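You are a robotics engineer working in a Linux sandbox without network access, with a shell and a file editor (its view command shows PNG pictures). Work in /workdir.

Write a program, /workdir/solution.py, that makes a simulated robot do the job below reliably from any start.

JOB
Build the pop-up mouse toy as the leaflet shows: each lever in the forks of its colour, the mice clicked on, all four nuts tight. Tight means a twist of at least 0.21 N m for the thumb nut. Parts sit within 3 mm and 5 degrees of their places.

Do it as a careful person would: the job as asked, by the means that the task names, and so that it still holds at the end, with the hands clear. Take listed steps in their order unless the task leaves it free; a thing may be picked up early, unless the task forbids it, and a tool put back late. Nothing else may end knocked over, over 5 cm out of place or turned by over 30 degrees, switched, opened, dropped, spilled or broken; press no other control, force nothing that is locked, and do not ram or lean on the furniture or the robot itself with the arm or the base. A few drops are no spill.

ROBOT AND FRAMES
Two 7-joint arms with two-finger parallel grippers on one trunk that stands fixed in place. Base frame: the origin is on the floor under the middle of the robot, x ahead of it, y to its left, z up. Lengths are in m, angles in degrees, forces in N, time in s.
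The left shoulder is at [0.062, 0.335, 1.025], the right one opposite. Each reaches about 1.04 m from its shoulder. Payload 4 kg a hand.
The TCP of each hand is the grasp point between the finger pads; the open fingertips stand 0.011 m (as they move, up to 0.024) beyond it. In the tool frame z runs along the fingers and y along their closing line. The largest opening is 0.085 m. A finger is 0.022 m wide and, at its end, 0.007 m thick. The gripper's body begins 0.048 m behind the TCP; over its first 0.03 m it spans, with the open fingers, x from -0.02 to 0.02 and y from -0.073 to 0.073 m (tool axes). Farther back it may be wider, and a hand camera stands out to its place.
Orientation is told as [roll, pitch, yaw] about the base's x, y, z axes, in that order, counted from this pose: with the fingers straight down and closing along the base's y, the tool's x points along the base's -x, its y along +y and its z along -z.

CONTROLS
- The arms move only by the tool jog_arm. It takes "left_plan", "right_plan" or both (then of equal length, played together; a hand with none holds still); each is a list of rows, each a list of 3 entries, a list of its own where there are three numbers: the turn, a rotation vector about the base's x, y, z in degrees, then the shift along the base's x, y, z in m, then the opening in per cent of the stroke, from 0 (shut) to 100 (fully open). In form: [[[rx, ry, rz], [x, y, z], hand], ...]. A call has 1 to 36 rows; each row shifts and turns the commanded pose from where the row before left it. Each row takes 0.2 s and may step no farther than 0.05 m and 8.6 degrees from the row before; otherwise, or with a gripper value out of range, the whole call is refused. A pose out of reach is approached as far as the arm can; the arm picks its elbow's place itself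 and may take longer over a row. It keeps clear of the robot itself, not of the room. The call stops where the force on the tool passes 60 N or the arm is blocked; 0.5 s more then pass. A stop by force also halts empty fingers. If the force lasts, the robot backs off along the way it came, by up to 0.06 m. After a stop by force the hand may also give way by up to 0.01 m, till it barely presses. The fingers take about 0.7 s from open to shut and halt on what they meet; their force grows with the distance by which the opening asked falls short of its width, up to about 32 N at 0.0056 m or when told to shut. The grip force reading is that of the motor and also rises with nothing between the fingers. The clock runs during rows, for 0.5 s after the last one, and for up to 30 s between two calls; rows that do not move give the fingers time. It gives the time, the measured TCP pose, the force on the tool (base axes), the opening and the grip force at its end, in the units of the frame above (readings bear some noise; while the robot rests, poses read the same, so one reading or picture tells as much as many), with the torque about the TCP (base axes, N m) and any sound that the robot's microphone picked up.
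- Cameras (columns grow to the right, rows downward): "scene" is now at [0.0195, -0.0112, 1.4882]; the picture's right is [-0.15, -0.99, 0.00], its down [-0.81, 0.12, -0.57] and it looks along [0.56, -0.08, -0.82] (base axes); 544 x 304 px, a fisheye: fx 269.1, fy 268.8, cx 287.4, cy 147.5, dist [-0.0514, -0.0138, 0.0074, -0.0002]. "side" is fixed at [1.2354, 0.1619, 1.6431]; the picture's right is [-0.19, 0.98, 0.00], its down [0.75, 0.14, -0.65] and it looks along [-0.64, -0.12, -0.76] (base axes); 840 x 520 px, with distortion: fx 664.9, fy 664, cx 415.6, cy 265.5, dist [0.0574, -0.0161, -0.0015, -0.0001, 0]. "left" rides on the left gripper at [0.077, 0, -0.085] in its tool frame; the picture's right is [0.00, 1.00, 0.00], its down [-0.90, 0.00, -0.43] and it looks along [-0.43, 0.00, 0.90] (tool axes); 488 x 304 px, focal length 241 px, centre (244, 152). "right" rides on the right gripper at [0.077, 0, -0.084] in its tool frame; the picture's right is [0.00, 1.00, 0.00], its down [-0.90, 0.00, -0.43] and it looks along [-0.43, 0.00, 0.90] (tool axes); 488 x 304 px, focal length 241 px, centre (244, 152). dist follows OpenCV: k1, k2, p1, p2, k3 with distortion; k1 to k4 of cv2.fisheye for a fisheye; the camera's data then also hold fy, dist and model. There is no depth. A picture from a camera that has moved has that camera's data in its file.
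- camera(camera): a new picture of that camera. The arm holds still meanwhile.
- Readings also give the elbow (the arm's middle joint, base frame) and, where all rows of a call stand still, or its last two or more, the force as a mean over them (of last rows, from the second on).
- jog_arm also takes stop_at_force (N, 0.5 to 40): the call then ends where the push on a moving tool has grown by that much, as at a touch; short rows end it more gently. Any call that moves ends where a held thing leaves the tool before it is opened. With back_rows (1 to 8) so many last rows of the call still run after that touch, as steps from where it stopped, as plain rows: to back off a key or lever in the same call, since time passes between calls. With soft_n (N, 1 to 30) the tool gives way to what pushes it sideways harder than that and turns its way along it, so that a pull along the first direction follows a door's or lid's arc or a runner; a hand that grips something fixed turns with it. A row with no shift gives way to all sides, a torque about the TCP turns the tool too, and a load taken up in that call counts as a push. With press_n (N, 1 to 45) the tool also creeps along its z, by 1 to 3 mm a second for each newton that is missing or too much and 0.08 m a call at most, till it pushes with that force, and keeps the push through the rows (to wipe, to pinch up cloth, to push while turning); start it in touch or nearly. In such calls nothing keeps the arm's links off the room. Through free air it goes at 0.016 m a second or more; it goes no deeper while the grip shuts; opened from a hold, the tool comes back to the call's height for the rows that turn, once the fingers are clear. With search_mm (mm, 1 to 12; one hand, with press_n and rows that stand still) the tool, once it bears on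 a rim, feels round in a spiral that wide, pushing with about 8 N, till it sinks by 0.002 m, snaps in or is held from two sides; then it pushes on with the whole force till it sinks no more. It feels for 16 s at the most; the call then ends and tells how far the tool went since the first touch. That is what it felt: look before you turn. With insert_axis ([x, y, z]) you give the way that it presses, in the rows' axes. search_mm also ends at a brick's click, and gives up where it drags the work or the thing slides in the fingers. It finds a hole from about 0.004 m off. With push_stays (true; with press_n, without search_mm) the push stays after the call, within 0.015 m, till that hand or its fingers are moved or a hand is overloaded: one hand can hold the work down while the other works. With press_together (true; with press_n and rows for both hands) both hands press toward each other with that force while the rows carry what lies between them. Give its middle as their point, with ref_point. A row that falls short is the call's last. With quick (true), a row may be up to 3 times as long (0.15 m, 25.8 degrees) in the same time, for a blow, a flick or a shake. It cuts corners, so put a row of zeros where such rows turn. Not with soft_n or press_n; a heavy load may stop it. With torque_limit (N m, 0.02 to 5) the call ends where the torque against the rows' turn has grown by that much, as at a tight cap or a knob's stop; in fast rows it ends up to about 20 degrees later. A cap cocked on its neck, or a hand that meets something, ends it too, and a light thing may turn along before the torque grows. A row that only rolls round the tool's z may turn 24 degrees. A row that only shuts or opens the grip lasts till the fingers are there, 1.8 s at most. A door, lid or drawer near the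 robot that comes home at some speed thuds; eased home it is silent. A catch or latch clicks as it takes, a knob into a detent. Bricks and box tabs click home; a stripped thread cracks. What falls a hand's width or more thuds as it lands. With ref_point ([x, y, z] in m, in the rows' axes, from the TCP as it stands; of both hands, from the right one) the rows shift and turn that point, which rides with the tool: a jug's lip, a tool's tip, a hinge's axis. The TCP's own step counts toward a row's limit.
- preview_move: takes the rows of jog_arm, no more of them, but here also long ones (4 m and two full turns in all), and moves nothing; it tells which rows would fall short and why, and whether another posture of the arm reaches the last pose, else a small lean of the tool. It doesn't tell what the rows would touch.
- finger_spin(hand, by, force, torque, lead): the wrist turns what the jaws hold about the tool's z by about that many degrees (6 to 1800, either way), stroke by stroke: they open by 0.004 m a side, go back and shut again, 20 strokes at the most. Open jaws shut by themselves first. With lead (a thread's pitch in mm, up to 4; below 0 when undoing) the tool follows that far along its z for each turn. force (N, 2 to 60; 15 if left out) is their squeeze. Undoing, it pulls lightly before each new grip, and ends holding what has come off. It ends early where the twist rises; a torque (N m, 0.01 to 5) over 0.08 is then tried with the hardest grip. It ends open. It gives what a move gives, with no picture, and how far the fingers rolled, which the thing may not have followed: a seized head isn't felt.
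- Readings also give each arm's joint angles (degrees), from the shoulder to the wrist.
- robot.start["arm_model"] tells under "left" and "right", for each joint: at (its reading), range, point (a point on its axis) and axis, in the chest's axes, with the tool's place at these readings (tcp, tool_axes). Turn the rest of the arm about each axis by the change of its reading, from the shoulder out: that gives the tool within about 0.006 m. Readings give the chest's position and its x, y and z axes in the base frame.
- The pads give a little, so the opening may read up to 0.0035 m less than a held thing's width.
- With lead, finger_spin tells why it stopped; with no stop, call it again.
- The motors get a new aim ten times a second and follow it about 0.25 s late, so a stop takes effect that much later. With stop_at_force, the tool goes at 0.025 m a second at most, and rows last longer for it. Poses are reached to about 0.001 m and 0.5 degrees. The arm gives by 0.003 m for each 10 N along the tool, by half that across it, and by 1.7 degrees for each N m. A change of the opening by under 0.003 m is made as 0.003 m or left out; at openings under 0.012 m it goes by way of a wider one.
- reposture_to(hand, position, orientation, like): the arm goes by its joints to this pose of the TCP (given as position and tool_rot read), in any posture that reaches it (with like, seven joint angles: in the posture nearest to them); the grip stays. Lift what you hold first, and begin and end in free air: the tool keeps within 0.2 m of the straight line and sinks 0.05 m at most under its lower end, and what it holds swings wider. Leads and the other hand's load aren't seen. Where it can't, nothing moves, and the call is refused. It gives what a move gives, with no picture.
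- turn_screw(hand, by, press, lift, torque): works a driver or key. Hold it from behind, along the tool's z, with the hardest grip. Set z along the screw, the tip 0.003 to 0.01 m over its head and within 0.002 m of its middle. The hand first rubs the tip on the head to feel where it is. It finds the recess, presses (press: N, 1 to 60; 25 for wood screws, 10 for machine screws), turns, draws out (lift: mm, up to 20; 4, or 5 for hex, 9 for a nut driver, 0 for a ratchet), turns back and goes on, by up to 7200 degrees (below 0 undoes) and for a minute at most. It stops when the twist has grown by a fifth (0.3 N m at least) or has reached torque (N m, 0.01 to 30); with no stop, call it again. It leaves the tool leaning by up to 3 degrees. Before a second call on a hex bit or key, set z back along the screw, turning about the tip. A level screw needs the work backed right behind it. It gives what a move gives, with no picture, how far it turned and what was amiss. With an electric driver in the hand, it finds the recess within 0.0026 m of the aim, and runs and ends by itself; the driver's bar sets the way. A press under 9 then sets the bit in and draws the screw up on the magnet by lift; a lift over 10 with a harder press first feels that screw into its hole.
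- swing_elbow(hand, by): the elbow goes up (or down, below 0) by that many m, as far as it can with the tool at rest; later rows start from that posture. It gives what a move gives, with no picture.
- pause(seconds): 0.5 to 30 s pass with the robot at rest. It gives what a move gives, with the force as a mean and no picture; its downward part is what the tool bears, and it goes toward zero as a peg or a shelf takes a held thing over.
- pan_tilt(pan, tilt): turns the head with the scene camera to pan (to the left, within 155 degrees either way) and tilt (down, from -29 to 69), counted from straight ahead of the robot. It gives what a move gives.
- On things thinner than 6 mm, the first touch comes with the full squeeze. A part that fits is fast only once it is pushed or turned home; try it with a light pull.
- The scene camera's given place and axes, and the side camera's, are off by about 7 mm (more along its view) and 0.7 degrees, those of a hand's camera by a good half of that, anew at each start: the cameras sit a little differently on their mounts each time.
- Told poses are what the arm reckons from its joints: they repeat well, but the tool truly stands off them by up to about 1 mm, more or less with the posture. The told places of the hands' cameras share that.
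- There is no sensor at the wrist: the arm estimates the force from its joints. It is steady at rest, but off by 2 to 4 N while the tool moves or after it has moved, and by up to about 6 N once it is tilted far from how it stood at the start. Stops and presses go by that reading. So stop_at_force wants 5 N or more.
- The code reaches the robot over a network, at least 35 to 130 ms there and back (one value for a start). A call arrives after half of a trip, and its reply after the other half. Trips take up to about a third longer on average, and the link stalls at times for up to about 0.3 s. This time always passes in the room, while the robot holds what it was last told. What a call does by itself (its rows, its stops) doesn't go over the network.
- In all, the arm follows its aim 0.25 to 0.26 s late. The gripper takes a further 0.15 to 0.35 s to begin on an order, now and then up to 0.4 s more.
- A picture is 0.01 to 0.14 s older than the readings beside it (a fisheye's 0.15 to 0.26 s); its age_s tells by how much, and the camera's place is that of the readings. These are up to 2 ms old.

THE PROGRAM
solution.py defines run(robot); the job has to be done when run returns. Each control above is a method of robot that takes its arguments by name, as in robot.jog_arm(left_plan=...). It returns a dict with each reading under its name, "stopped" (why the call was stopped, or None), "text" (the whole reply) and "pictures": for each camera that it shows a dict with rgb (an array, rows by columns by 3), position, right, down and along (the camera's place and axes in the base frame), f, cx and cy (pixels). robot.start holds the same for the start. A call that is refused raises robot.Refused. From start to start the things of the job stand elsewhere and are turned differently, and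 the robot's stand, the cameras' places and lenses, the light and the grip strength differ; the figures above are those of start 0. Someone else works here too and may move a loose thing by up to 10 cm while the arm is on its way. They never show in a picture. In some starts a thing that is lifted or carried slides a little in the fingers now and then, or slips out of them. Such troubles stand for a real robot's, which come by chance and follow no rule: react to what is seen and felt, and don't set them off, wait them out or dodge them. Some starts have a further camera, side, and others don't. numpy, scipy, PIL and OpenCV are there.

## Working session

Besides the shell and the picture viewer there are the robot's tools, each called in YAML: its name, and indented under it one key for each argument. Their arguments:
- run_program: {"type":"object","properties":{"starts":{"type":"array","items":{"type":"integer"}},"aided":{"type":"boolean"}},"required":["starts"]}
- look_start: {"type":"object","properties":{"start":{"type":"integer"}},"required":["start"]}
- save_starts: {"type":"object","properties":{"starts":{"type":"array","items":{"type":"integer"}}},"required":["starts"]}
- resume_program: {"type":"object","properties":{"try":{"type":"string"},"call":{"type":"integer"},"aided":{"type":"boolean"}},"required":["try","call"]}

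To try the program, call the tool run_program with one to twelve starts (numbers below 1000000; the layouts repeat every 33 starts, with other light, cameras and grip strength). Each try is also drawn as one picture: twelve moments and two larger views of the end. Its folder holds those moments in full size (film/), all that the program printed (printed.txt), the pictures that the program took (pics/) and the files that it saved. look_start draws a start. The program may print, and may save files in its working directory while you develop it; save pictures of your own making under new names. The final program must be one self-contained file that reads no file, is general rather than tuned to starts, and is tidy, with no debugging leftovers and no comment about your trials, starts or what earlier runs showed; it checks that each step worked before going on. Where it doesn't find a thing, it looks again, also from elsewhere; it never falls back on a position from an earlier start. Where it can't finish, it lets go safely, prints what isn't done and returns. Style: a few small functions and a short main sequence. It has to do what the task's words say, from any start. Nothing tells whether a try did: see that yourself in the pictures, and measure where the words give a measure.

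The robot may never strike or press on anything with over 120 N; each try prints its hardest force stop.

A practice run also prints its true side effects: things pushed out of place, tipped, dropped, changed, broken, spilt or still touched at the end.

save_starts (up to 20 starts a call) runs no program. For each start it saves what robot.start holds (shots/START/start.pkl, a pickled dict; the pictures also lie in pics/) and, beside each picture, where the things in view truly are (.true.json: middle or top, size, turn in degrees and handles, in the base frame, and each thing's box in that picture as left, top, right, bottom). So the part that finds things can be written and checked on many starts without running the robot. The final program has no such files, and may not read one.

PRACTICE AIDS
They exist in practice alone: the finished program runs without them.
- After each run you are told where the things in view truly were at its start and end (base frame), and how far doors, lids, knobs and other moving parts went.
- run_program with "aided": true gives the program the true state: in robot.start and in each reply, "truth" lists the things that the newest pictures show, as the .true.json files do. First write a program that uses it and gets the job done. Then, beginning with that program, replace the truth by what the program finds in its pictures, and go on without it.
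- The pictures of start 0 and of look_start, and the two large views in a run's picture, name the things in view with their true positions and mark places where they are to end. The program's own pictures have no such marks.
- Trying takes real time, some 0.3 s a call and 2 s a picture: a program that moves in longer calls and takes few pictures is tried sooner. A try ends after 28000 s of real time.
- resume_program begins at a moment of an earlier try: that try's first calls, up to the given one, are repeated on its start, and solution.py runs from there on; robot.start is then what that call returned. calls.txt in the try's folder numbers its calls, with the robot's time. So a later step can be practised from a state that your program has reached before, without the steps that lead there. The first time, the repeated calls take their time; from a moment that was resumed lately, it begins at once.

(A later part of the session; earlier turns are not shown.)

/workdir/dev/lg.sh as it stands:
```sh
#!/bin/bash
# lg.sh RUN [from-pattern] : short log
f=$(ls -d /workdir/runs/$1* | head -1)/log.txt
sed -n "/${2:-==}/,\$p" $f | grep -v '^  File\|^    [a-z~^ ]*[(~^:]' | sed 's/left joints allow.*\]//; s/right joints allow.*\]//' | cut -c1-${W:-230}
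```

```bash
cd /workdir; ls runs | tail -20; cat dev/sh.sh dev/hooks.py dev/build.sh dev/quick.py dev/chaos.py
```

```text
021_start154
021_start155
022_start143
023_start145
023_start146
023_start147
023_start148
024_start146
025_start149
025_start150
025_start151
025_start153
025_start157
025_start158
026_start159
026_start160
026_start163
026_start164
026_start178
026_start179
#!/bin/bash
# sh.sh RUN [from] : log without the plain moves
W=400 /workdir/dev/lg.sh "$1" "${2:-==}" | sed 's/ q\[[^]]*\]//; s/ M\[[^]]*\]//; s/{.stop_at_force.: \([0-9]*\)}/f\1/; s/jog_ar //; s/; the commanded pose.*//' | grep -v '^    settle' | awk '!/^  #/ || /STOP|heard|REFUSED|finger/ || ENVIRON["A"]' | cut -c1-${W:-200}


# ======================= development hooks (not in the final program)
import pickle, base64, time, traceback, sys
import ctypes, glob, os
for _l in glob.glob(os.path.dirname(np.__file__) + '/../numpy.libs/*openblas*'): ctypes.CDLL(_l).scipy_openblas_set_num_threads64_(1)
cv2.setNumThreads(1)
_LOG = open('log.txt', 'w'); _REC = []; _N = dict(call=0, pic=0, t=0.0, truth=None); _STATES = {}
_KINDS = {k.name: k for k in [BASE, *LEVERS, MOUSE, SPACER, BOARD, NUT, RACK, TRAY, LEAFLET]}
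_SEATS = {s.name: s for st in STEPS for s in st}
def _log(*a): print(*a, file=_LOG, flush=True)
def _f(v, n=1): return '[' + ' '.join(f'{x:.{n}f}' for x in v) + ']'
def _six(T): return _f(np.r_[T[:3, 3] * 1000, Rotation.from_matrix(T[:3, :3]).as_euler('xyz', degrees=True)])
class _Proxy:
    def __init__(s, r): s.r = r; s.start = r.start; s.Refused = r.Refused
    def __getattr__(s, name):
        def f(**o):
            _N['call'] += 1
            try: r = getattr(s.r, name)(**o)
            except s.r.Refused as e: _log(f"  #{_N['call']} {name} REFUSED {e}"); raise
            _N['t'] = r.get('t', _N['t'])
            if name == 'camera':
                _N['pic'] += 1; _N['truth'] = r.get('truth'); _REC.append(('pic', _N['call'], {k: v for k, v in r['pictures'][o['camera']].items() if k != 'rgb'}, r.get('truth')))
                return r
            side = o.get('hand') or ('left' if 'left_plan' in o else 'right'); plan = o.get(side + '_plan')
            op = {k: v for k, v in o.items() if not k.endswith('_plan') and k not in ('hand', 'position', 'orientation', 'like')}
            txt = ' | '.join(l for l in r['text'].split('\n') if l.strip() and not l.startswith(('left_', 'right_', 't:', 'chest', 'head', 'truth', 'stopped in', 'left joints', 'right joints')))[:400]
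            _log(f"  #{_N['call']} t{_N['t']:.0f} {name[:6]} {side[0]} {len(plan) if plan else ''} {op or ''} p{_f(np.array(r[side+'_position'])*1000)} r{_f(r[side+'_tool_rot'])} F{_f(r[side+'_wrist_force'])} M{_f(r[side+'_moment'],2)} g{r[side+'_finger_gap']*1000:.1f} q{_f(r[side+'_joint angles'],0)} {('STOP ' + str(r['stopped']).replace(': the force on the tool changed by as much as was asked', ' touch').replace('stopped in ', '').split('; the commanded')[0]) if r['stopped'] else ''} {txt}")
            return r
        return f
def _snap(b):
    return dict(things=[(t.kind.name, t.pose.copy(), next((s.name for s, p in b.seated.items() if p is t), None)) for t in b.things],
                arms=[(a.fix, a.gains, a.aim.copy(), a.opening, a.reading if False else None) for a in b.arms], slide=b.slide.copy(), call=_N['call'])
def _restore(b, st, clutter=None):
    b.leaflet, b.trays, b.loose, b.seated = [], [], [], {}
    for n, T, seat in st['things']:
        t = Thing(_KINDS[n], T)
        if t.kind is LEAFLET: b.leaflet.append(t)
        elif t.kind in (RACK, TRAY): b.trays.append(t)
        elif t.kind is BASE: b.base = t
        elif seat: b.seated[_SEATS[seat]] = t; t.fast = t.kind in (MOUSE, NUT)
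        else: b.loose.append(t)
    for a, (fix, gains, aim, opening, _) in zip(b.arms, st['arms']): a.fix, a.gains, a.aim, a.opening = fix, gains, aim, opening
    b.slide = st['slide']; b.clutter = cKDTree(np.zeros((1, 3)) if clutter is None or not len(clutter) else clutter)
def _vs(thing):
    n = {'base': 'toy base', 'mouse': 'mouse head', 'spacer': 'wooden spacer', 'board': 'cheese board', 'nut': 'thumb nut'}.get(thing.kind.name, thing.kind.name.replace('lever', 'paddle lever'))
    c = [t for t in _N['truth'] or [] if t['name'] == n]
    if not c: return ''
    t = min(c, key=lambda t: norm(np.array(t['centre']) - thing.middle))
    return f"err{_f((thing.middle - t['centre']) * 1000)} yaw{wrap(heading(thing.pose[:3, 0]) - 90 - t['yaw']):.1f} tilt {angle(thing.pose[:3, 2], UP):.1f}/{t['tilt']}"
_B = [None]
def _wrap(name, before=None, after=None, owner=None):
    f = getattr(owner, name) if owner else globals()[name]
    def g(*a, **k):
        x = before(*a, **k) if before else None; t0 = time.process_time()
        try: r = f(*a, **k)
        except Mishap as e: _log(f'!! {name}: {type(e).__name__} {e}'); raise
        if after: after(r, x, time.process_time() - t0, *a, **k)
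        return r
    setattr(owner, name, g) if owner else globals().__setitem__(name, g)
def _d(A, B): return f"d{_f((B - A)[:3, 3] * 1000)}{_f(turn_between(A, B))}"
_wrap('__init__', after=lambda r, x, dt, b, robot: _B.__setitem__(0, b), owner=Bench)
_wrap('look', after=lambda v, x, dt, a: _REC.append(('look', _N['call'], a.side, a.tool, a.gap, _snap(_B[0]), a.held and _B[0].things.index(a.held), a.hold)), owner=Arm)
_wrap('view', after=lambda v, x, dt, a, p, tool: _REC.append(('view', _N['call'], a.side, tool, a.gap, v.frame, a.gains, list(p['position']))), owner=Arm)
_wrap('survey', before=lambda b: _log('== survey'), after=lambda r, x, dt, b: _log(f'survey {dt:.0f}s', '; '.join(f'{t.kind.name} {t.score:.2f} {_six(t.pose)}' for t in b.things)), owner=Bench)
_wrap('plan', after=lambda m, x, dt, b, part, *a, **k: _log(f"plan {dt:.1f}s {part.kind.name} {m.arm.side} w{m.width} pick {_six(m.pick)} lean {angle(m.pick[:3,2],-UP):.0f} put {_six(m.put)} lean {angle(m.put[:3,2],-UP):.0f} final {m.final}"), owner=Bench)
_wrap('settle', after=lambda r, x, dt, kind, g, views, *a, **k: len(views) == 1 and _log(f'    settle {kind.name} {r.score:.2f} {dt:.1f}s'))
_wrap('see_base', before=lambda b, v: b.base.pose, after=lambda r, x, dt, b, v: _log(f'see_base {_six(b.base.pose)} {_d(x, b.base.pose)} {_vs(b.base)}'))
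_wrap('see_part', before=lambda b, p, v: p.pose, after=lambda r, x, dt, b, p, v: _log(f'see_part {p.kind.name} {_six(p.pose)} {_d(x, p.pose)} {_vs(p)}'))
_wrap('see_around', before=lambda b, p, v: [(t, t.pose) for t in b.things], after=lambda r, x, dt, b, p, v: _log(f'see_around {dt:.1f}s', *[f'{t.kind.name} {_d(T, t.pose)}' for t, T in x if T is not t.pose]))
_wrap('see_held', before=lambda a, v: a.held.pose, after=lambda r, x, dt, a, v: _log(f'see_held {_six(a.held.pose)} {_d(x, a.held.pose)} score {likeness(a.held.shape, a.held.pose, [v])[0]:.2f} {_vs(a.held)}'))
_wrap('see_stud', before=lambda b, *a: b.base.pose, after=lambda r, x, dt, b, *a: _log(f'see_stud {_d(x, b.base.pose)}'))
_wrap('misfit', after=lambda r, x, dt, b, p, s: sys._getframe(2).f_code.co_name == 'inspect' and _log(f'misfit {s.name} {_six(inv(b.base.pose @ s.pose) @ p.pose)} across {r[0]*1000:.1f} up {r[1]*1000:.1f} turn {r[2]:.1f} fast {p.fast} {_vs(p)}'))
_wrap('inspect', after=lambda r, x, dt, b, a, p, s: _log(f'inspect {s.name} {r}'))
_wrap('see_mounted', after=lambda r, x, dt, b, p, s, v: _log(f'see_mounted {s.name} {_six(inv(b.base.pose @ s.pose) @ p.pose)} {_vs(p)}'))
_wrap('over', after=lambda r, x, dt, a, T: _N.get('over') != _N['call'] and (_N.__setitem__('over', _N['call']), sys._getframe(2).f_code.co_name != 'press' and _log(f'over {a.held and a.held.kind.name} {_f((a.tool - T)[:3, 3] * 1000)}')), owner=Arm)
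def _mark(b, name):
    _STATES[_N['call']] = (_snap(b), b.clutter.data); _log(f"== {name} (state at call {_N['call']}, t{_N['t']:.0f})")
_wrap('build', before=lambda b, s, *a: _mark(b, s.name))
_wrap('make_room', before=lambda b: _mark(b, 'make_room'))
for _n in ('clear_hands', 'approach', 'nudge', 'grip', 'set_down', 'line_up', 'let_go', 'draw_base', 'lower', 'slide_home', 'click_home', 'screw_home'): _wrap(_n, before=lambda *a, _n=_n, **k: _log('-', _n))
_run = run
def run(robot):
    try:
        if RESUME:
            st, cl, lk = pickle.loads(base64.b64decode(RESUME)); _N['call'] = st['call']
            b = Bench(_Proxy(robot)); _restore(b, st, cl)
            rd = robot.pause(seconds=0.5); _N['call'] += 1
            for a in b.arms:
                a.reading = rd
                if lk and a.side == lk[0] and lk[3] is not None: a.held, a.hold, a.width, a.origin = b.things[lk[3]], lk[4], round(lk[2]), None
            resume(b)
        else: _run(_Proxy(robot))
    except BaseException: _log(traceback.format_exc()); print(traceback.format_exc()[-200:])
    finally: pickle.dump((_REC, _STATES), open('rec.pkl', 'wb')); _log(f"END t{_N['t']:.0f} calls {_N['call']} pics {_N['pic']} cpu {time.process_time():.0f}")
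def resume(bench):
    global Bench
    cls = Bench; Bench = lambda robot: bench
    ch, sv = clear_hands, cls.survey
    def once(b): globals()['clear_hands'] = ch
    def once2(): del bench.survey
    globals()['clear_hands'] = once; bench.survey = once2
    _run(bench.arms[0].robot)
#!/bin/bash
# build.sh [final | RUNDIR CALL] [extra.py]
cd /workdir; cat src/[a-z]_*.py > solution.py
if [ "$1" != final ]; then
  cat dev/hooks.py >> solution.py
  if [ -n "$2" ]; then python -c "
import pickle,base64,sys
rec,sts=pickle.load(open('$1/rec.pkl','rb')); lk={e[1]:e for e in rec if e[0]=='look'}
st=(*sts[$2],None) if $2 in sts else (lk[$2][5],None,(lk[$2][2],lk[$2][3],lk[$2][4],lk[$2][6],lk[$2][7]))
print('RESUME=',base64.b64encode(pickle.dumps(st)))" >> solution.py; else echo 'RESUME=None' >> solution.py; fi
  [ -n "$3" ] && cat $3 >> solution.py
fi
python -m py_compile solution.py && wc -l solution.py
MEASURE = False
_screw, _inspect = screw_home, inspect
def screw_home(bench, arm, seat, T):
    if MEASURE and seat is STEPS[4][0]:
        _screw(bench, arm, seat, T)
        arm.move(shifted(arm.aim, -UP * 0.035), step=0.01, rest=2); arm.set_opening(0); _log('MEASURE'); arm.follow([], rest=3, loaded=True)
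        for k in range(10): arm.move(turned(arm.aim, -UP * 1.0, arm.aim[:3, 3]), rest=3, loaded=True)
        arm.move(arm.tool, rest=3, loaded=True); arm.set_opening(41); arm.rise(0.035); _log('MEASURED'); return
    _log('- quick spin'); part = arm.held
    arm.call("finger_spin", hand=arm.side, by=360, lead=1.25); arm.aim = arm.tool; part.fast, arm.held = True, None
    arm.set_opening(arm.width + 12); arm.rise(0.035)
def inspect(bench, arm, part, seat):
    return _inspect(bench, arm, part, seat) or (seat.kind is NUT and seat_of(bench, part) is seat)
_P = dict(board=0.6); _PD = 0.3; _CH = dict(arm=None, rng=None, n=Counter())
_carry = carry
def carry(bench, arm, T):
    if _CH['rng'] is None: _CH['rng'] = np.random.default_rng(int(arm.robot.start['pictures']['left']['rgb'].sum()) + _N['call'])
    name = arm.held.kind.name; key = len(_B[0].seated)
    if _CH['rng'].random() < _P.get(name, _PD) and _CH['n'][key] < 3:
        _CH['n'][key] += 1; call = arm.call
        def cut(control, **o):
            del arm.call
            k = f'{arm.side}_plan'; rows = o[k]; n = int(_CH['rng'].integers(0, max(len(rows) - 2, 1)))
            call(control, **{k: [[r, s, g if i < n else round((arm.width + 5) / .85, 1)] for i, (r, s, g) in enumerate(rows[:n + 5])]})
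            _log(f'CHAOS {name} row {n}/{len(rows)}')
            call(control, **{k: [[[0, 0, 0], [0, 0, 0], 0]] * 3})
            return 'chaos: the held thing left the tool'
        arm.call = cut
    _carry(bench, arm, T)
```

```bash
cd /workdir/dev && python ev.py 026_start160 026_start178 026_start179 026_start164; cat ev.py; cat r2.py; cat rec.py | head -60; cat crop.py
```

```text
## 026_start160
  !! see_base: Mishap the base has moved #445
  !! see_part: Mishap the base has moved #445
  !! inspect: Mishap the base has moved #445
     @490 nut [663 129 835] base[ 50 104  86] t0 ?; nut [ 572 -343  764] base[ 143 -368   14] t1 ? 
## 026_start178
  !! plan: Mishap no way to move the white lever #150
     @195 white lever [ 585 -143  806] base[-25 -70  55] t10 ?; nut [ 471 -228  759] base[-128 -167    7] t1 ?; mouse [601 276 768] base[-57 348  19] t82 ? 
  !! see_part: Mishap the nut is not where it was #511
  !! inspect: Mishap the nut is not where it was #511
     @556 nut [ 704 -315  760] base[ 113 -228   10] t4 ? 
  !! see_part: Mishap the nut is not where it was #582
  !! inspect: Mishap the nut is not where it was #582
     @627 nut [ 696 -639  760] base[ 144 -550   12] t111 ? 
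  !! see_part: Mishap the nut is not where it was #683
     @728 nut [ 729 -634  770] base[ 180 -539   21] t111 ? 
  !! see_part: Mishap the nut is not where it was #731
     @776 nut [ 728 -635  765] base[ 180 -540   15] t119 ? 
  !! see_part: Mishap the nut is not where it was #779
     @824  LACK ['nut']
     @868 nut [ 539 -639  767] base[  -7 -568   17] t109 ? 
  !! see_part: Mishap the nut is not where it was #871
     @916 nut [ 537 -631  780] base[ -11 -560   30] t113 ? 
  !! see_part: Mishap the nut is not where it was #919
     @964 nut [ 739 -652  750] base[ 193 -555    1] t56 ? 
  !! plan: Mishap no way to move the nut #964
     @1008 nut [ 621 -153  832] base[ 12 -75  82] t14 ? 
## 026_start179
  SLIP mouse   #248 t436 jog_ar l 23  p[523.5 401.5 811.0]
     @292 mouse [525 424 765] base[-11 430  17] t100 ? 
  SLIP mouse   #301 t540 jog_ar l 20  p[522.9 410.6 810.1]
     @345 mouse [585 403 765] base[ 42 397  16] t99 ? 
  !! see_held: Mishap the mouse sits askew in the fingers #366
  !! line_up: Mishap the mouse sits askew in the fingers #366
  SLIP mouse   #368 t678 jog_ar l 36  p[546.6 292.2 809.3]
     @412 mouse [551 278 766] base[-16 282  17] t85 ? 
## 026_start164
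  !! lower: Mishap the mouse on the white lever does not go in #364
     @412 nut [ 619 -171  762] base[  21 -244   11] t1 ?; mouse [633 430 764] base[-106  344   15] t100 ? 
  !! lower: Mishap the cheese board does not go in #689
  !! survey: Mishap the base or a tray is not to be seen #738
  !! survey: Mishap the base or a tray is not to be seen #782
  !! survey: Mishap the base or a tray is not to be seen #826
  !! survey: Mishap the base or a tray is not to be seen #870
  !! survey: Mishap the base or a tray is not to be seen #914
  !! survey: Mishap the base or a tray is not to be seen #958
  !! survey: Mishap the base or a tray is not to be seen #1002
  !! survey: Mishap the base or a tray is not to be seen #1046
  !! survey: Mishap the base or a tray is not to be seen #1090
# ev.py RUN... : drops and mishaps, with where the part then truly lay
from rec import *
import re
for run in sys.argv[1:]:
    r=Run(run); print('##',run); last=''; step=''; kind=None
    for l in open(r.dir+'/log.txt'):
        l=l.rstrip()
        if l.startswith('  #'): last=l
        if l.startswith('plan '): kind=next(k for k in KINDS.values() if re.match(r'plan \S+ '+k.name+' ',l))
        if l.startswith('CHAOS') or (l.startswith('  #') and 'held thing left' in l): print(' ',l[:30] if l[0]=='C' else 'SLIP '+kind.name, re.sub(r' r\[.*','',last))
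        if l.startswith('- nudge'): print('  nudge', re.sub(r' r\[.*','',last))
        if l.startswith('!!') and not re.match('!! (build|approach|make_room)',l) and 'held thing' not in l: print(' ',l[:110], last.split()[0])
        m=re.match(r'== make_room \(state at call (\d+)',l)
        if m and kind:
            c=int(m[1]); b=restore(r.states[c][0]); tr=[t for t in alltruth(r,c) if t['name']==tname(kind)]; o=[]
            prev=[t.middle for t in restore(r.states[min(r.states)][0]).loose]
            for t in b.loose:
                if min(norm(t.middle-p) for p in prev)>.008:
                    q,d=tmatch(t.kind,t.middle,alltruth(r,c)); o.append(f"{t.kind.name} {(t.middle*1000).round().astype(int)} base{(moved(inv(b.base.pose),t.middle)*1000).round().astype(int)} t{t.tilt:.0f}"+(f"/{q['tilt']} e{d*1000:.0f}" if q else ' ?'))
            print(f'     @{c}','; '.join(o), 'LACK '+str([k.name for k in PARTS if b.lacking(k)]) if any(b.lacking(k) for k in PARTS) else '')
from rec import *
cv2.setNumThreads(1)
r=Run(sys.argv[1])
for call in map(int,sys.argv[2:]):
  t0=time.process_time(); b=Bench(R) if call<50 else restore(r.states[call][0]); V=sweep_views(r,call)
  b.arms[0].sweep=lambda s:V; b.arms[1].sweep=lambda s:[]; b.use=lambda a:0; b.survey()
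  print(call,f'{time.process_time()-t0:.0f}s',report(b,alltruth(r,call)),flush=True)
  for p in b.loose:
    if tumbled(p):
        print(six(p.pose),roll_of(p)); t0=time.time(); m=b.plan(p); print(m.arm.side,m.width,six(m.pick),six(m.put),six(m.target),time.time()-t0)
from lib import *
import lib
KINDS={k.name:k for k in [BASE,*LEVERS,MOUSE,SPACER,BOARD,NUT,RACK,TRAY,LEAFLET]}
SEAT={s.name:s for s in SEATS}
class R: start=pickle.load(open('/workdir/shots/0/start.pkl','rb'))
def rundir(r): return glob.glob(f'/workdir/runs/{r}')[0] if '_' in r else glob.glob(f'/workdir/runs/{int(r):03d}_*')[0]
def restore(st):
    b=Bench(R)
    for n,T,seat in st['things']:
        t=Thing(KINDS[n],T)
        if t.kind is LEAFLET: b.leaflet.append(t)
        elif t.kind in(RACK,TRAY): b.trays.append(t)
        elif t.kind is BASE: b.base=t
        elif seat: b.seated[SEAT[seat]]=t
        else: b.loose.append(t)
    for a,(fix,gains,aim,opening,_) in zip(b.arms,st['arms']): a.fix,a.gains,a.aim,a.opening=fix,gains,aim,opening
    for t in b.seated.values(): t.fast=t.kind in(MOUSE,NUT)
    b.slide=st['slide']; b.clutter=cKDTree(np.zeros((1,3))); return b
class Run:
    def __init__(s,r):
        s.dir=rundir(r); s.rec,s.states=pickle.load(open(s.dir+'/rec.pkl','rb'))
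        s.pics={e[1]:e for e in s.rec if e[0]=='pic'}; s.looks={e[1]:e for e in s.rec if e[0]=='look'}
    def picture(s,call):
        fs=sorted(glob.glob(f'{s.dir}/pics/*.png'),key=lambda f:int(os.path.basename(f).split('_')[0]))[-len(s.pics):]; f=fs[sorted(s.pics).index(call)]; return dict(s.pics[call][2],rgb=cv2.imread(f)[...,::-1].copy())
    def look(s,call):
        _,_,side,tool,gap,snap,held,hold=s.looks[call]; b=restore(snap); arm=b.arms[side=='right']
        rot=Rotation.from_matrix((tool@pose(y=180))[:3,:3]).as_euler('xyz',degrees=True)
        arm.reading={f'{side}_position':tool[:3,3],f'{side}_tool_rot':rot,f'{side}_finger_gap':gap/1000}
        if held is not None: arm.held,arm.hold=b.things[held],hold
        return b,arm,arm.view(s.picture(call),tool)
    def truth(s,call): return s.pics[call][3] or []
def main():
    # rec.py out run call... : overlays of the things as believed before each look
    r=Run(sys.argv[2]); ims=[]
    for c in map(int,sys.argv[3:]):
        b,arm,v=r.look(c); z=float(os.environ.get('Z',1.3))
        I=cv2.resize(v.rgb[...,::-1].astype(np.uint8),None,fx=z,fy=z,interpolation=cv2.INTER_CUBIC)
        if not os.environ.get('RAW'):
          for t in b.things:
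            if t.kind in(RACK,TRAY,LEAFLET): continue
            P,n=v.outline(t.shape,t.pose,b.screens(t,v)); q=v.project(P); way,w=v.nearest_edges(q,n,1.5) if len(q) else (np.zeros(0),np.zeros(0))
            for p,o in zip((q+.5)*z,(abs(way)<.8)&(w>.3)): cv2.circle(I,(int(p[0]),int(p[1])),0,(0,255,0) if o else (255,0,255),-1)
        cv2.putText(I,str(c),(3,14),0,.5,(0,0,255),1); ims.append(I)
    n=int(os.environ.get('C',2))
    while len(ims)%n and len(ims)>1: ims.append(np.zeros_like(ims[0]))
    cv2.imwrite(sys.argv[1],np.vstack([np.hstack(ims[i:i+n]) for i in range(0,len(ims),n)]))
def sweep_views(r,end):
    """The 18 views of the survey that ended at or before call `end`."""
    calls=[c for c in sorted(r.pics) if c<=end and c not in r.looks][-18:]; V=[]
    vs=[e for e in r.rec if e[0]=='view']
    for c in calls:
        p=r.picture(c); e=[e for e in vs if e[1]>=c and np.allclose(e[7],p['position'])][0]
        V.append(View(p,e[5],e[6],e[3],round(e[4])))
    return V
def offline_survey(r,call,before=None):
    b=restore(r.states[before or call][0]); V=sweep_views(r,call)
    b.arms[0].sweep=lambda s:V; b.arms[1].sweep=lambda s:[]; b.use=lambda a:0
    b.survey(); return b,V
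def alltruth(r,call):
    T={}
# crop.py RUN CALL x y z [half]: the nearest survey views (or looks just before CALL) around a point
from rec import *
r=Run(sys.argv[1]); call=int(sys.argv[2]); p=mm(*map(float,sys.argv[3:6])); h=int(sys.argv[6]) if len(sys.argv)>6 else 60
V=facing(sweep_views(r,call),p,3)+[r.look(c)[2] for c in sorted(r.looks) if c>call][:1]; ims=[]
for v in V:
    q=v.project(p[None])[0].astype(int).clip(0,[487,303])+200
    ims.append(cv2.resize(cv2.copyMakeBorder(v.rgb[...,::-1].astype(np.uint8),200,200,200,200,0)[q[1]-h:q[1]+h,q[0]-h:q[0]+h],(360,360),interpolation=cv2.INTER_CUBIC))
cv2.imwrite(os.environ.get('O','/tmp/o.png'),np.hstack(ims))
```

```bash
cd /workdir/dev && A=1 W=220 ./sh.sh 026_start160 | awk '/== rear left nut/{f=1} f' | head -120
```

```text
== rear left nut (state at call 404, t723)
- approach
plan 1.1s nut left w29 pick [592.4 -205.8 782.5 179.3 -11.6 -38.8] lean 12 put [612.7 256.9 782.4 180.0 -10.0 -15.0] lean 10 final False
  #405 t731 r 20  p[400.1 -560.3 999.5] r[0.0 -0.2 155.2] F[1.4 2.5 3.3] g85.3  
  #406 t737 l 23  p[592.8 -206.3 831.7] r[0.6 11.6 141.3] F[-1.2 0.7 1.3] g85.3  
see_part nut [593.7 -205.9 759.2 13.1 -14.6 77.7] d[-1.6 2.5 -3.6][20.8 4.4 43.0] 
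see_around 0.1s spacer tray d[1.3 -0.2 0.1][0.3 0.3 0.1]
plan 1.2s nut right w29 pick [593.6 -206.6 780.6 -178.7 -0.6 -55.9] lean 1 put [566.3 229.5 783.0 180.0 -20.0 75.0] lean 20 final False
  #408 t744 l 24  p[399.7 559.7 999.5] r[0.0 -0.2 -155.3] F[-2.5 -1.3 0.5] g85.3  
  #409 t747 r 14  p[593.9 -206.6 830.5] r[-1.4 0.7 124.1] F[2.9 1.1 1.3] g85.3  
see_part nut [593.3 -203.5 757.1 -1.0 -22.2 123.1] d[-0.5 2.4 -2.1][10.1 -12.0 40.7] 
see_around 0.1s spacer tray d[-0.5 0.9 -1.2][-0.1 0.1 -0.2]
plan 1.5s nut right w29 pick [593.8 -205.0 778.6 -179.0 2.2 -57.3] lean 2 put [568.6 226.2 783.0 180.0 -20.0 60.0] lean 20 final False
- grip
  #411 t750 r 4  p[593.3 -204.9 830.1] r[-1.0 -2.0 122.9] F[3.8 0.4 3.2] g43.5  
  #412 t751 r 2  p[593.5 -205.4 802.8] r[-1.1 -2.5 122.8] F[1.1 1.5 1.4] g43.5  
  #413 t753 r 8 f7 p[593.6 -204.3 779.1] r[-1.1 -2.5 122.8] F[3.0 1.2 3.3] g43.5  
  #414 t755 r 3  p[593.5 -204.5 780.1] r[-1.2 -2.4 122.8] F[1.8 1.1 5.3] g28.8  
- set_down
  #415 t760 r 22  p[568.4 226.0 813.0] r[0.1 20.1 -120.1] F[3.9 0.7 3.0] g28.8  
  #416 t763 r 12 f6 p[568.8 226.1 782.8] r[0.1 20.1 -120.1] F[0.9 -0.1 2.0] g28.8  
- let_go
  #417 t765 r 3  p[568.8 226.1 783.1] r[0.1 20.1 -120.1] F[1.0 0.0 2.0] g43.5  
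  #418 t766 r 4  p[566.6 222.9 817.9] r[0.1 20.1 -120.1] F[3.4 2.1 2.8] g43.5  
- approach
plan 0.6s nut left w29 pick [572.0 232.0 782.2 180.0 0.0 30.0] lean 0 put [661.6 130.7 855.4 179.8 -0.1 -3.8] lean 0 final True
  #419 t772 r 25  p[400.2 -560.3 1000.1] r[-0.3 0.2 154.9] F[1.9 -0.3 1.3] g43.5  
  #420 t775 l 13  p[572.1 231.7 832.6] r[0.0 0.3 -150.1] F[-0.5 0.3 1.5] g85.3  
see_part nut [584.4 238.5 759.6 -12.8 -14.6 -119.9] d[12.4 6.5 -3.0][-6.2 18.2 -1.5] 
see_around 0.1s lever tray d[-1.7 0.8 -1.6][-0.2 -0.0 0.2]
plan 1.0s nut left w29 pick [584.3 239.0 780.2 178.5 -0.8 13.8] lean 2 put [605.5 254.3 782.0 180.0 -20.0 15.0] lean 20 final False
- grip
  #422 t778 l 6  p[584.6 239.1 832.5] r[1.5 0.7 -166.1] F[-1.3 0.2 0.4] g43.5  
  #423 t779 l 2  p[584.3 239.7 805.4] r[1.5 0.7 -166.1] F[-0.5 -0.1 0.8] g43.5  
  #424 t782 l 8 f7 p[584.3 239.5 780.1] r[1.5 0.7 -166.1] F[-1.3 0.0 1.4] g43.5  
  #425 t783 l 3  p[584.3 239.5 780.2] r[1.5 0.7 -166.1] F[-1.5 0.0 1.4] g28.0  
- set_down
  #426 t785 l 7  p[605.3 253.8 812.5] r[-0.2 20.1 -165.2] F[-1.3 -0.5 0.2] g28.0  
  #427 t788 l 12 f6 p[605.1 253.6 782.5] r[-0.2 20.0 -165.1] F[-1.9 0.0 1.2] g28.0  
- let_go
  #428 t790 l 3  p[605.1 253.7 782.5] r[-0.2 20.1 -165.1] F[-2.0 0.0 1.3] g42.8  
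  #429 t791 l 4  p[601.7 253.0 816.4] r[-0.1 20.1 -165.1] F[-0.6 0.3 -1.0] g42.8  
- approach
plan 0.5s nut left w29 pick [612.0 256.0 782.2 180.0 0.0 15.0] lean 0 put [661.6 130.7 855.4 179.8 -0.1 -3.8] lean 0 final True
  #430 t794 l 7  p[612.2 256.5 832.4] r[0.2 0.0 -165.1] F[-1.2 -0.1 -0.4] g85.3  
see_part nut [614.3 257.0 762.6 0.0 -0.0 -71.6] d[2.3 1.0 -0.0][-0.0 -0.0 48.4] 
see_around 0.1s lever tray d[0.1 -0.6 -0.1][0.2 0.2 -0.1]
plan 0.5s nut left w29 pick [614.3 257.0 782.2 180.0 -0.0 18.4] lean 0 put [661.6 130.7 855.4 179.8 -0.1 -3.8] lean 0 final True
- grip
  #432 t796 l 4  p[614.4 257.0 831.4] r[0.1 0.1 -161.5] F[-1.1 -0.3 1.4] g43.3  
  #433 t797 l 2  p[614.2 256.6 806.8] r[0.1 0.0 -161.5] F[-0.7 -0.3 1.9] g43.3  
  #434 t799 l 8 f7 p[613.7 256.8 782.3] r[0.1 0.1 -161.5] F[-1.7 -0.4 1.3] g43.3  
  #435 t801 l 3  p[613.9 257.1 782.9] r[0.1 0.1 -161.5] F[-1.6 -0.1 1.1] g28.0  
- line_up
  #436 t804 l 10  p[661.5 130.6 893.5] r[0.2 0.1 176.4] F[-1.6 -0.3 -0.3] g28.0  
see_held [661.7 130.6 873.3 0.3 -0.2 -93.7] d[0.2 0.1 -0.6][-0.0 -0.2 -0.1] score 0.68 
see_base [633.3 18.6 750.3 0.1 0.3 11.4] d[0.3 0.1 -0.3][0.3 0.4 0.2] 
see_stud d[0.1 0.5 -0.0][0.0 0.0 0.0]
- lower
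  #438 t806 l 4  p[662.1 130.6 872.2] r[0.2 -0.3 176.4] F[0.1 1.0 1.0] g28.0  
  #439 t809 l 15 f6 p[662.1 130.9 862.5] r[0.1 -0.3 176.4] F[-1.3 0.0 2.2] g28.0 STOP row 12 (left hand) touch 
over nut [-0.2 0.2 6.4]
- screw_home
  #440 t872 finger l  {'by': 1800, 'lead': np.float64(1.25), 'torque': 0.36} p[663.3 132.0 860.3] r[-0.2 -0.5 -13.3] F[-1.0 1.6 0.3] g42.0  fingers rolled: 910.0 | strokes: 6
over nut [1.0 1.3 4.2]
  #441 t932 finger l  {'by': 1800, 'lead': np.float64(1.25), 'torque': 0.36} p[663.1 132.4 858.7] r[-0.3 0.1 -13.3] F[-1.7 -0.6 0.6] g42.0  fingers rolled: 720.0 | strokes: 5
over nut [0.8 1.7 2.6]
  #442 t995 finger l  {'by': 1800, 'lead': np.float64(1.25), 'torque': 0.36} p[662.8 131.1 857.0] r[0.4 0.7 118.6] F[-1.0 -0.1 0.3] g42.0 STOP the twist at the wrist rose to the torque asked for fingers rolled: 580.0 | s
over nut [0.5 0.4 0.9]
  #443 t996 l 3  p[662.8 131.2 857.0] r[0.4 0.7 118.6] F[-0.9 0.0 0.3] g42.0  
  #444 t998 l 4  p[663.2 131.3 892.0] r[0.4 0.7 118.6] F[-0.4 0.5 -0.6] g42.0  
  #445 t999 l 4  p[663.2 131.3 907.0] r[0.3 0.8 118.6] F[-0.1 0.7 0.7] g85.3  
!! see_base: Mishap the base has moved
!! see_part: Mishap the base has moved
!! inspect: Mishap the base has moved
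!! build: Mishap the base has moved
- clear_hands
  #447 t1001 l 3  p[663.2 131.3 907.0] r[0.3 0.8 118.6] F[-0.1 0.7 0.6] g85.3  
  #448 t1002 l 1  p[663.2 131.3 907.0] r[0.3 0.8 118.6] F[-0.1 0.6 0.7] g85.3  
  #449 t1005 repost l   p[400.2 560.2 1000.5] r[0.2 0.2 -154.9] F[-0.9 0.2 0.4] g85.3  
  #450 t1007 r 3  p[400.2 -560.2 1000.2] r[-0.3 0.2 154.9] F[3.5 0.5 0.7] g49.6  
  #451 t1008 r 1  p[400.2 -560.2 1000.2] r[-0.3 0.2 154.9] F[3.3 0.7 1.0] g49.6  
  #452 t1012 repost r   p[400.1 -560.2 999.6] r[0.2 -0.1 154.9] F[1.6 1.2 1.6] g49.6  
== survey
  #453 t1015 l 16  p[679.7 149.5 970.0] r[-0.1 24.9 179.9] F[-1.3 0.9 1.3] g85.3  
  #455 t1018 l 8  p[680.2 350.3 969.2] r[0.0 24.8 179.9] F[-0.5 -0.4 1.5] g85.3  
  #457 t1020 l 8  p[679.7 549.7 969.6] r[0.0 24.9 179.9] F[-0.5 -0.6 1.6] g85.3  
  #459 t1022 l 7  p[519.7 549.9 969.8] r[-0.3 24.9 179.9] F[0.0 -0.2 1.8] g85.3  
  #461 t1024 l 8  p[520.0 349.8 970.4] r[-0.2 24.9 179.9] F[-1.0 0.7 0.4] g85.3  
  #463 t1026 l 8  p[520.3 149.5 970.1] r[-0.3 24.9 179.9] F[-0.6 0.1 1.6] g85.3  
  #465 t1028 l 7  p[359.9 150.7 970.0] r[0.3 25.0 -179.8] F[-0.1 0.5 0.9] g85.3  
  #467 t1031 l 8  p[360.1 350.2 969.6] r[0.2 25.0 -179.8] F[-0.8 -0.3 -0.1] g85.3  
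  #469 t1033 l 8  p[360.0 549.7 969.6] r[0.1 25.0 -179.8] F[-1.2 -0.1 1.2] g85.3  
  #471 t1035 l 8  p[399.7 560.1 1000.0] r[-0.3 -0.1 -154.9] F[-1.4 0.9 1.0] g85.3  
  #472 t1040 r 18  p[679.4 -49.5 970.6] r[-0.1 25.2 -179.9] F[2.5 0.1 -0.1] g85.3  
  #474 t1043 r 8  p[680.1 -250.0 970.1] r[-0.2 24.8 -179.9] F[3.4 0.4 2.1] g85.3  
  #476 t1045 r 8  p[680.3 -450.5 970.2] r[-0.1 24.9 -179.9] F[1.1 1.5 3.8] g85.3  
  #478 t1047 r 7  p[520.0 -449.3 970.2] r[-0.2 24.9 -179.9] F[3.0 2.0 1.1] g85.3  
  #480 t1049 r 8  p[519.8 -249.8 969.8] r[0.0 25.3 -179.9] F[2.2 -0.6 1.1] g85.3  
  #482 t1052 r 8  p[520.5 -49.9 969.7] r[0.0 25.2 -179.9] F[4.7 1.5 1.9] g85.3  
  #484 t1054 r 7  p[359.9 -50.2 970.3] r[0.2 25.0 179.7] F[2.1 1.1 0.6] g85.3  
  #486 t1056 r 8  p[359.8 -250.1 969.7] r[-0.1 25.0 179.8] F[2.7 0.8 2.6] g85.3  
  #488 t1058 r 8  p[359.6 -450.3 969.9] r[-0.1 24.9 179.8] F[2.5 1.6 2.1] g85.3  
  #490 t1060 r 8  p[400.2 -559.8 1000.4] r[0.1 -0.1 155.1] F[2.3 -0.2 1.9] g85.3  
survey 14s leaflet 0.68 [843.3 89.8 749.4 0.5 0.1 -3.4]; lever tray 0.77 [660.5 321.6 747.7 -0.4 0.3 -1.0]; spacer tray 0.80 [660.4 -294.4 749.4 -0.1 0.2 -0.4]; base 0.00 [576.9 51.5 749.9 -0.2 0.4 -22.0]; red lever 0.73
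== make_room (state at call 490, t1060)
== rear left nut (state at call 490, t1060)
- approach
plan 0.0s nut left w29 pick [662.8 129.3 854.4 180.0 0.0 8.0] lean 0 put [663.0 129.3 854.4 -180.0 0.4 8.0] lean 0 final True
  #491 t1075 l 1  p[399.8 560.0 999.9] r[-0.3 0.0 -154.9] F[-0.5 0.5 0.4] g85.3  
  #492 t1082 repost l   p[399.8 560.0 999.5] r[0.1 0.0 -155.0] F[-0.3 1.3 1.1] g85.3  
  #493 t1086 l 16  p[662.8 129.3 905.2] r[-0.3 -0.1 -171.9] F[-2.5 1.6 0.2] g85.3  
see_base [577.4 51.4 750.5 -0.0 0.3 -21.8] d[0.5 -0.1 0.5][0.1 -0.1 0.2] 
see_part nut [663.2 129.5 835.5 0.5 -0.9 164.3] d[0.3 0.2 0.7][-0.3 1.0 -8.7] 
see_around 0.0s
plan 0.0s nut left w29 pick [663.5 129.5 855.1 -180.0 1.1 14.3] lean 1 put [663.0 129.3 854.4 -179.8 0.4 23.0] lean 0 final True
- grip
  #495 t1088 l 4  p[663.8 129.1 905.0] r[-0.1 -0.9 -165.7] F[-1.9 0.3 1.2] g43.5  
  #496 t1089 l 2  p[663.7 129.8 879.6] r[-0.1 -0.9 -165.7] F[-0.3 1.3 1.4] g43.5  
  #497 t1092 l 8 f7 p[663.7 129.5 855.0] r[-0.1 -0.9 -165.7] F[-1.6 0.4 1.1] g43.5  
```

```bash
cd /workdir/dev && A=1 W=220 ./sh.sh 026_start178 | awk '/== rear left nut/{f=1} f' | head -150 | grep -v 'jog_ar.*survey' | cut -c1-200 | head -110
```

```text
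== rear left nut (state at call 453, t866)
- approach
plan 1.0s nut right w29 pick [707.1 -244.4 778.0 177.5 -0.3 92.4] lean 3 put [520.0 136.0 782.2 180.0 0.0 30.0] lean 0 final False
  #454 t872 r 8  p[706.7 -245.1 827.0] r[2.3 0.1 -87.5] F[-0.8 -1.6 -0.7] g84.8  
see_part nut [709.5 -245.8 757.6 -0.0 -0.0 92.0] d[1.6 -1.5 -0.8][-0.4 2.5 -0.4] 
see_around 0.1s spacer tray d[1.6 -1.0 0.7][-0.1 0.1 -0.0]
plan 1.0s nut right w29 pick [709.5 -245.8 777.2 180.0 -0.0 92.0] lean 0 put [520.0 136.0 782.2 180.0 0.0 30.0] lean 0 final False
- grip
  #456 t874 r 4  p[709.6 -246.0 827.6] r[0.0 0.2 -88.0] F[-0.2 -1.4 -1.5] g42.8  
  #457 t875 r 2  p[709.2 -246.1 802.8] r[0.0 0.2 -88.0] F[-2.5 -1.4 0.9] g42.8  
  #458 t878 r 8 f7 p[709.3 -245.5 776.8] r[-0.1 -0.3 -88.0] F[-0.7 -0.4 0.5] g42.8  
  #459 t879 r 3  p[709.4 -245.6 777.3] r[-0.1 -0.3 -88.0] F[-0.8 -0.4 0.7] g28.8  
- set_down
  #460 t885 r 24  p[519.9 136.5 813.2] r[-0.2 -0.1 -150.1] F[0.7 -0.2 -0.5] g28.8  
  #461 t888 r 12 f6 p[520.2 135.8 782.3] r[-0.2 -0.1 -150.0] F[-0.3 -2.0 0.1] g28.8  
- let_go
  #462 t890 r 3  p[520.1 135.8 782.4] r[0.1 0.3 -150.0] F[0.4 -1.5 0.7] g42.8  
  #463 t891 r 4  p[520.6 136.1 817.5] r[0.1 0.3 -150.0] F[-0.9 -1.3 -0.2] g42.8  
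- approach
plan 0.5s nut left w29 pick [520.0 136.0 782.2 180.0 0.0 15.0] lean 0 put [680.9 20.4 856.0 179.7 -0.1 -6.5] lean 0 final True
  #464 t896 r 22  p[399.3 -560.1 999.9] r[0.2 -0.3 155.3] F[-0.1 -1.3 -0.2] g42.8  
  #465 t900 l 15  p[519.6 135.9 832.2] r[-0.1 0.0 -164.9] F[0.4 0.7 1.7] g85.2  
see_part nut [521.5 137.4 762.6 -0.0 -0.0 30.8] d[1.5 1.4 0.0][-0.0 -0.0 0.8] 
see_around 0.1s lever tray d[-1.5 -0.1 -0.9][-0.2 -0.0 -0.0]
plan 0.4s nut left w29 pick [521.5 137.4 782.2 180.0 -0.0 15.8] lean 0 put [680.9 20.4 856.0 179.7 -0.1 -6.5] lean 0 final True
- grip
  #467 t902 l 4  p[522.0 137.5 832.3] r[0.0 0.1 -164.0] F[0.8 1.4 0.3] g43.7  
  #468 t903 l 2  p[521.5 137.3 806.7] r[0.0 0.0 -164.1] F[0.4 0.2 1.0] g43.7  
  #469 t905 l 8 f7 p[521.5 137.7 782.1] r[0.0 0.0 -164.0] F[-0.4 1.4 1.8] g43.7  
  #470 t907 l 3  p[521.5 137.7 782.2] r[0.0 0.0 -164.4] F[-0.4 1.2 2.1] g28.1  
- line_up
  #471 t910 l 13  p[681.2 20.4 894.2] r[0.5 0.1 173.6] F[-0.8 1.1 0.0] g28.1  
see_held [680.5 20.7 873.8 -0.6 -0.1 8.3] d[-0.7 0.5 -0.8][-0.0 -0.2 -0.3] score 0.70 
see_base [620.7 -77.2 750.4 -0.1 0.5 -6.2] d[1.1 0.6 -0.9][0.2 0.6 0.2] 
see_stud d[-0.4 0.0 0.0][0.0 0.0 0.0]
- lower
  #473 t913 l 4  p[683.1 20.8 872.4] r[0.1 -0.6 174.1] F[-0.1 1.6 1.5] g28.1  
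  #474 t915 l 15 f6 p[683.3 20.4 867.2] r[0.0 -0.6 174.2] F[-0.9 1.5 2.3] g28.1 STOP row 10 (left hand) touch 
over nut [0.4 -0.0 11.6]
  #475 t916 l 2  p[683.4 20.5 872.4] r[0.1 -0.6 174.2] F[0.6 1.6 0.5] g28.1  
  #476 t919 l 15 f6 p[683.8 20.0 867.3] r[0.0 -0.6 174.2] F[-0.7 1.6 1.6] g28.1 STOP row 10 (left hand) touch 
over nut [0.9 -0.4 11.7]
  #477 t920 l 2  p[682.7 22.3 872.0] r[0.0 -0.6 173.7] F[0.4 1.4 -1.0] g28.1  
  #478 t923 l 15 f6 p[682.6 22.0 862.6] r[0.0 -0.6 173.7] F[-0.4 0.6 1.0] g28.1 STOP row 12 (left hand) touch 
over nut [-0.3 1.6 7.0]
- screw_home
  #479 t987 finger l  {'by': 1800, 'lead': np.float64(1.25), 'torque': 0.36} p[684.4 22.0 858.3] r[0.0 0.6 -6.2] F[0.1 0.9 0.3] g42.8  fingers rolled: 900.0 | strokes: 6
over nut [0.9 0.6 2.7]
  #480 t1047 finger l  {'by': 1800, 'lead': np.float64(1.25), 'torque': 0.36} p[684.1 23.2 856.0] r[-0.3 0.5 -5.9] F[-0.5 1.9 0.3] g42.0  fingers rolled: 720.0 | strokes: 5
over nut [0.6 1.8 0.4]
  #481 t1049 l 2  p[684.1 23.2 856.6] r[-0.3 0.6 -5.9] F[-0.6 1.5 1.7] g28.1  
  #482 t1112 finger l  {'by': 1800, 'lead': np.float64(1.25), 'torque': 0.36} p[684.0 23.7 855.7] r[0.5 -0.9 156.4] F[1.1 1.2 0.2] g42.4 STOP the twist at the wrist rose to the torque asked for finger
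over nut [0.5 2.3 0.1]
  #483 t1113 l 3  p[684.0 23.7 855.7] r[0.5 -0.9 156.4] F[1.1 1.1 0.2] g42.4  
  #484 t1114 l 4  p[684.0 23.8 890.9] r[0.5 -0.9 156.4] F[-0.1 2.0 0.2] g42.4  
  #485 t1116 l 4  p[683.9 23.8 905.8] r[0.5 -0.8 156.4] F[-0.6 2.3 -0.7] g85.2  
see_base [621.4 -75.0 750.1 -0.1 0.5 -6.5] d[-0.3 0.4 -0.3][0.0 -0.0 -0.3] 
see_part nut [682.8 23.8 835.1 0.3 0.8 37.2] d[-0.6 1.2 -0.2][0.3 0.4 43.4] 
misfit rear left nut [-0.9 1.0 0.1 0.0 0.4 43.7] across 1.3 up 0.1 turn 0.4 fast True 
inspect rear left nut True
== rear right nut (state at call 486, t1116)
- approach
plan 0.6s nut right w29 pick [470.6 -227.8 778.2 -179.8 -0.7 -16.3] lean 1 put [660.2 -183.9 855.0 -179.7 0.4 38.5] lean 0 final True
  #487 t1122 l 19  p[399.8 560.0 1000.0] r[-0.2 -0.2 -154.8] F[0.2 0.9 0.5] g85.2  
  #488 t1126 r 13  p[470.4 -228.1 828.2] r[-0.1 0.4 163.6] F[-0.7 -0.3 0.4] g84.8  
see_part nut [471.2 -226.9 757.6 -0.1 0.0 59.0] d[0.3 1.0 -1.0][-0.0 0.7 0.3] 
see_around 0.1s spacer tray d[0.6 3.1 1.6][-0.1 0.1 0.3]
plan 0.6s nut right w29 pick [471.2 -226.9 777.2 180.0 -0.0 -1.0] lean 0 put [660.2 -183.9 855.0 -179.7 0.4 38.5] lean 0 final True
- grip
  #490 t1128 r 5  p[471.5 -226.8 828.3] r[0.1 0.0 179.2] F[0.7 -1.9 -0.8] g43.2  
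  #491 t1129 r 2  p[471.0 -227.0 801.6] r[0.1 0.0 179.2] F[-0.7 -1.0 -1.1] g43.2  
  #492 t1132 r 8 f7 p[471.4 -227.1 777.2] r[0.1 0.0 179.2] F[-0.4 -1.0 0.1] g43.2  
  #493 t1133 r 3  p[471.3 -227.0 777.3] r[0.1 0.0 179.2] F[-0.4 -1.0 0.2] g28.8  
- line_up
  #494 t1136 r 12  p[660.2 -184.2 893.2] r[-0.3 -0.4 -141.6] F[-1.4 -1.8 0.2] g28.1  
see_held [660.3 -184.1 872.5 0.6 0.0 98.0] d[0.3 0.1 -1.1][-0.1 0.0 -0.4] score 0.56 
see_base [619.6 -75.2 750.6 -0.1 0.5 -6.9] d[-1.8 -0.2 0.5][0.1 0.0 -0.4] 
see_stud d[-0.8 0.1 0.0][0.0 0.0 0.0]
- lower
  #496 t1138 r 4  p[656.3 -184.6 873.0] r[-0.3 -0.5 -141.6] F[-1.2 -0.9 -0.2] g28.1  
  #497 t1141 r 15 f6 p[656.8 -184.4 866.6] r[-0.3 -0.5 -141.6] F[-0.5 -2.0 0.8] g28.1 STOP row 10 (right hand) touch 
over nut [0.1 0.0 10.1]
  #498 t1142 r 2  p[658.3 -184.2 873.6] r[-0.3 -0.4 -141.6] F[-1.6 -1.5 -0.6] g28.1  
  #499 t1145 r 15 f6 p[657.9 -184.3 866.6] r[-0.3 -0.5 -141.6] F[-0.7 -1.4 0.7] g28.1 STOP row 10 (right hand) touch 
over nut [1.2 0.1 10.1]
  #500 t1146 r 2  p[657.7 -183.7 873.4] r[-0.7 -0.2 -141.1] F[-0.5 -1.4 -0.8] g28.1  
  #501 t1148 r 15 f6 p[657.4 -183.7 866.6] r[-0.7 -0.2 -141.1] F[-0.6 -1.1 -0.6] g28.1 STOP row 10 (right hand) touch 
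over nut [0.7 0.7 10.1]
  #502 t1149 r 2  p[655.8 -183.7 873.7] r[0.0 -0.1 -141.6] F[-0.2 -1.6 -1.3] g28.1  
  #503 t1152 r 15 f6 p[656.0 -183.8 866.5] r[0.0 -0.1 -141.6] F[-1.2 -1.5 0.9] g28.1 STOP row 9 (right hand) touch 
over nut [-0.7 0.6 10.0]
  #504 t1153 r 2  p[655.6 -183.6 873.0] r[-0.4 -0.5 -141.6] F[-0.7 -1.1 0.2] g28.1  
  #505 t1156 r 15 f6 p[655.4 -184.5 865.8] r[-0.3 -0.5 -141.6] F[-0.9 -1.1 0.7] g28.1 STOP row 10 (right hand) touch 
over nut [-1.3 -0.1 9.3]
  #506 t1157 r 2  p[655.9 -185.2 874.2] r[-0.7 -0.2 -141.6] F[-0.7 -1.8 0.3] g28.1  
  #507 t1159 r 15 f6 p[656.0 -185.4 865.4] r[-0.7 -0.3 -141.6] F[-0.5 -2.1 0.3] g28.1 STOP row 10 (right hand) touch 
over nut [-0.7 -1.0 8.9]
- screw_home
  #508 t1182 finger r  {'by': 1800, 'lead': np.float64(1.25), 'torque': 0.36} p[655.7 -183.4 865.3] r[-0.1 -0.7 -171.8] F[-1.1 -1.3 0.1] g0.0 STOP the grip shut on nothing fingers rolled: 210.0 | stro
  #509 t1183 r 3  p[655.9 -183.1 865.5] r[-0.1 -0.7 -171.7] F[-0.4 -1.2 -0.6] g41.3  
  #510 t1185 r 4  p[656.1 -183.2 900.6] r[-0.1 -0.7 -171.8] F[0.1 -0.2 -0.5] g41.3  
  #511 t1186 r 4  p[655.8 -183.0 915.2] r[-0.2 -0.6 -171.7] F[-0.5 -0.4 -1.2] g84.8  
see_base [619.4 -75.0 750.8 -0.1 0.5 -6.8] d[0.8 -2.0 0.2][-0.1 0.0 0.1] 
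!! see_part: Mishap the nut is not where it was
!! inspect: Mishap the nut is not where it was
!! build: Mishap the nut is not where it was
- clear_hands
  #513 t1189 r 3  p[655.8 -183.0 915.2] r[-0.2 -0.6 -171.7] F[-0.5 -0.5 -1.3] g84.8  
  #514 t1190 r 1  p[655.8 -183.0 915.2] r[-0.2 -0.6 -171.7] F[-0.6 -0.4 -1.3] g84.8  
  #515 t1192 repost r   p[399.4 -559.8 999.8] r[0.0 0.1 155.2] F[0.4 0.1 0.1] g84.8  
```

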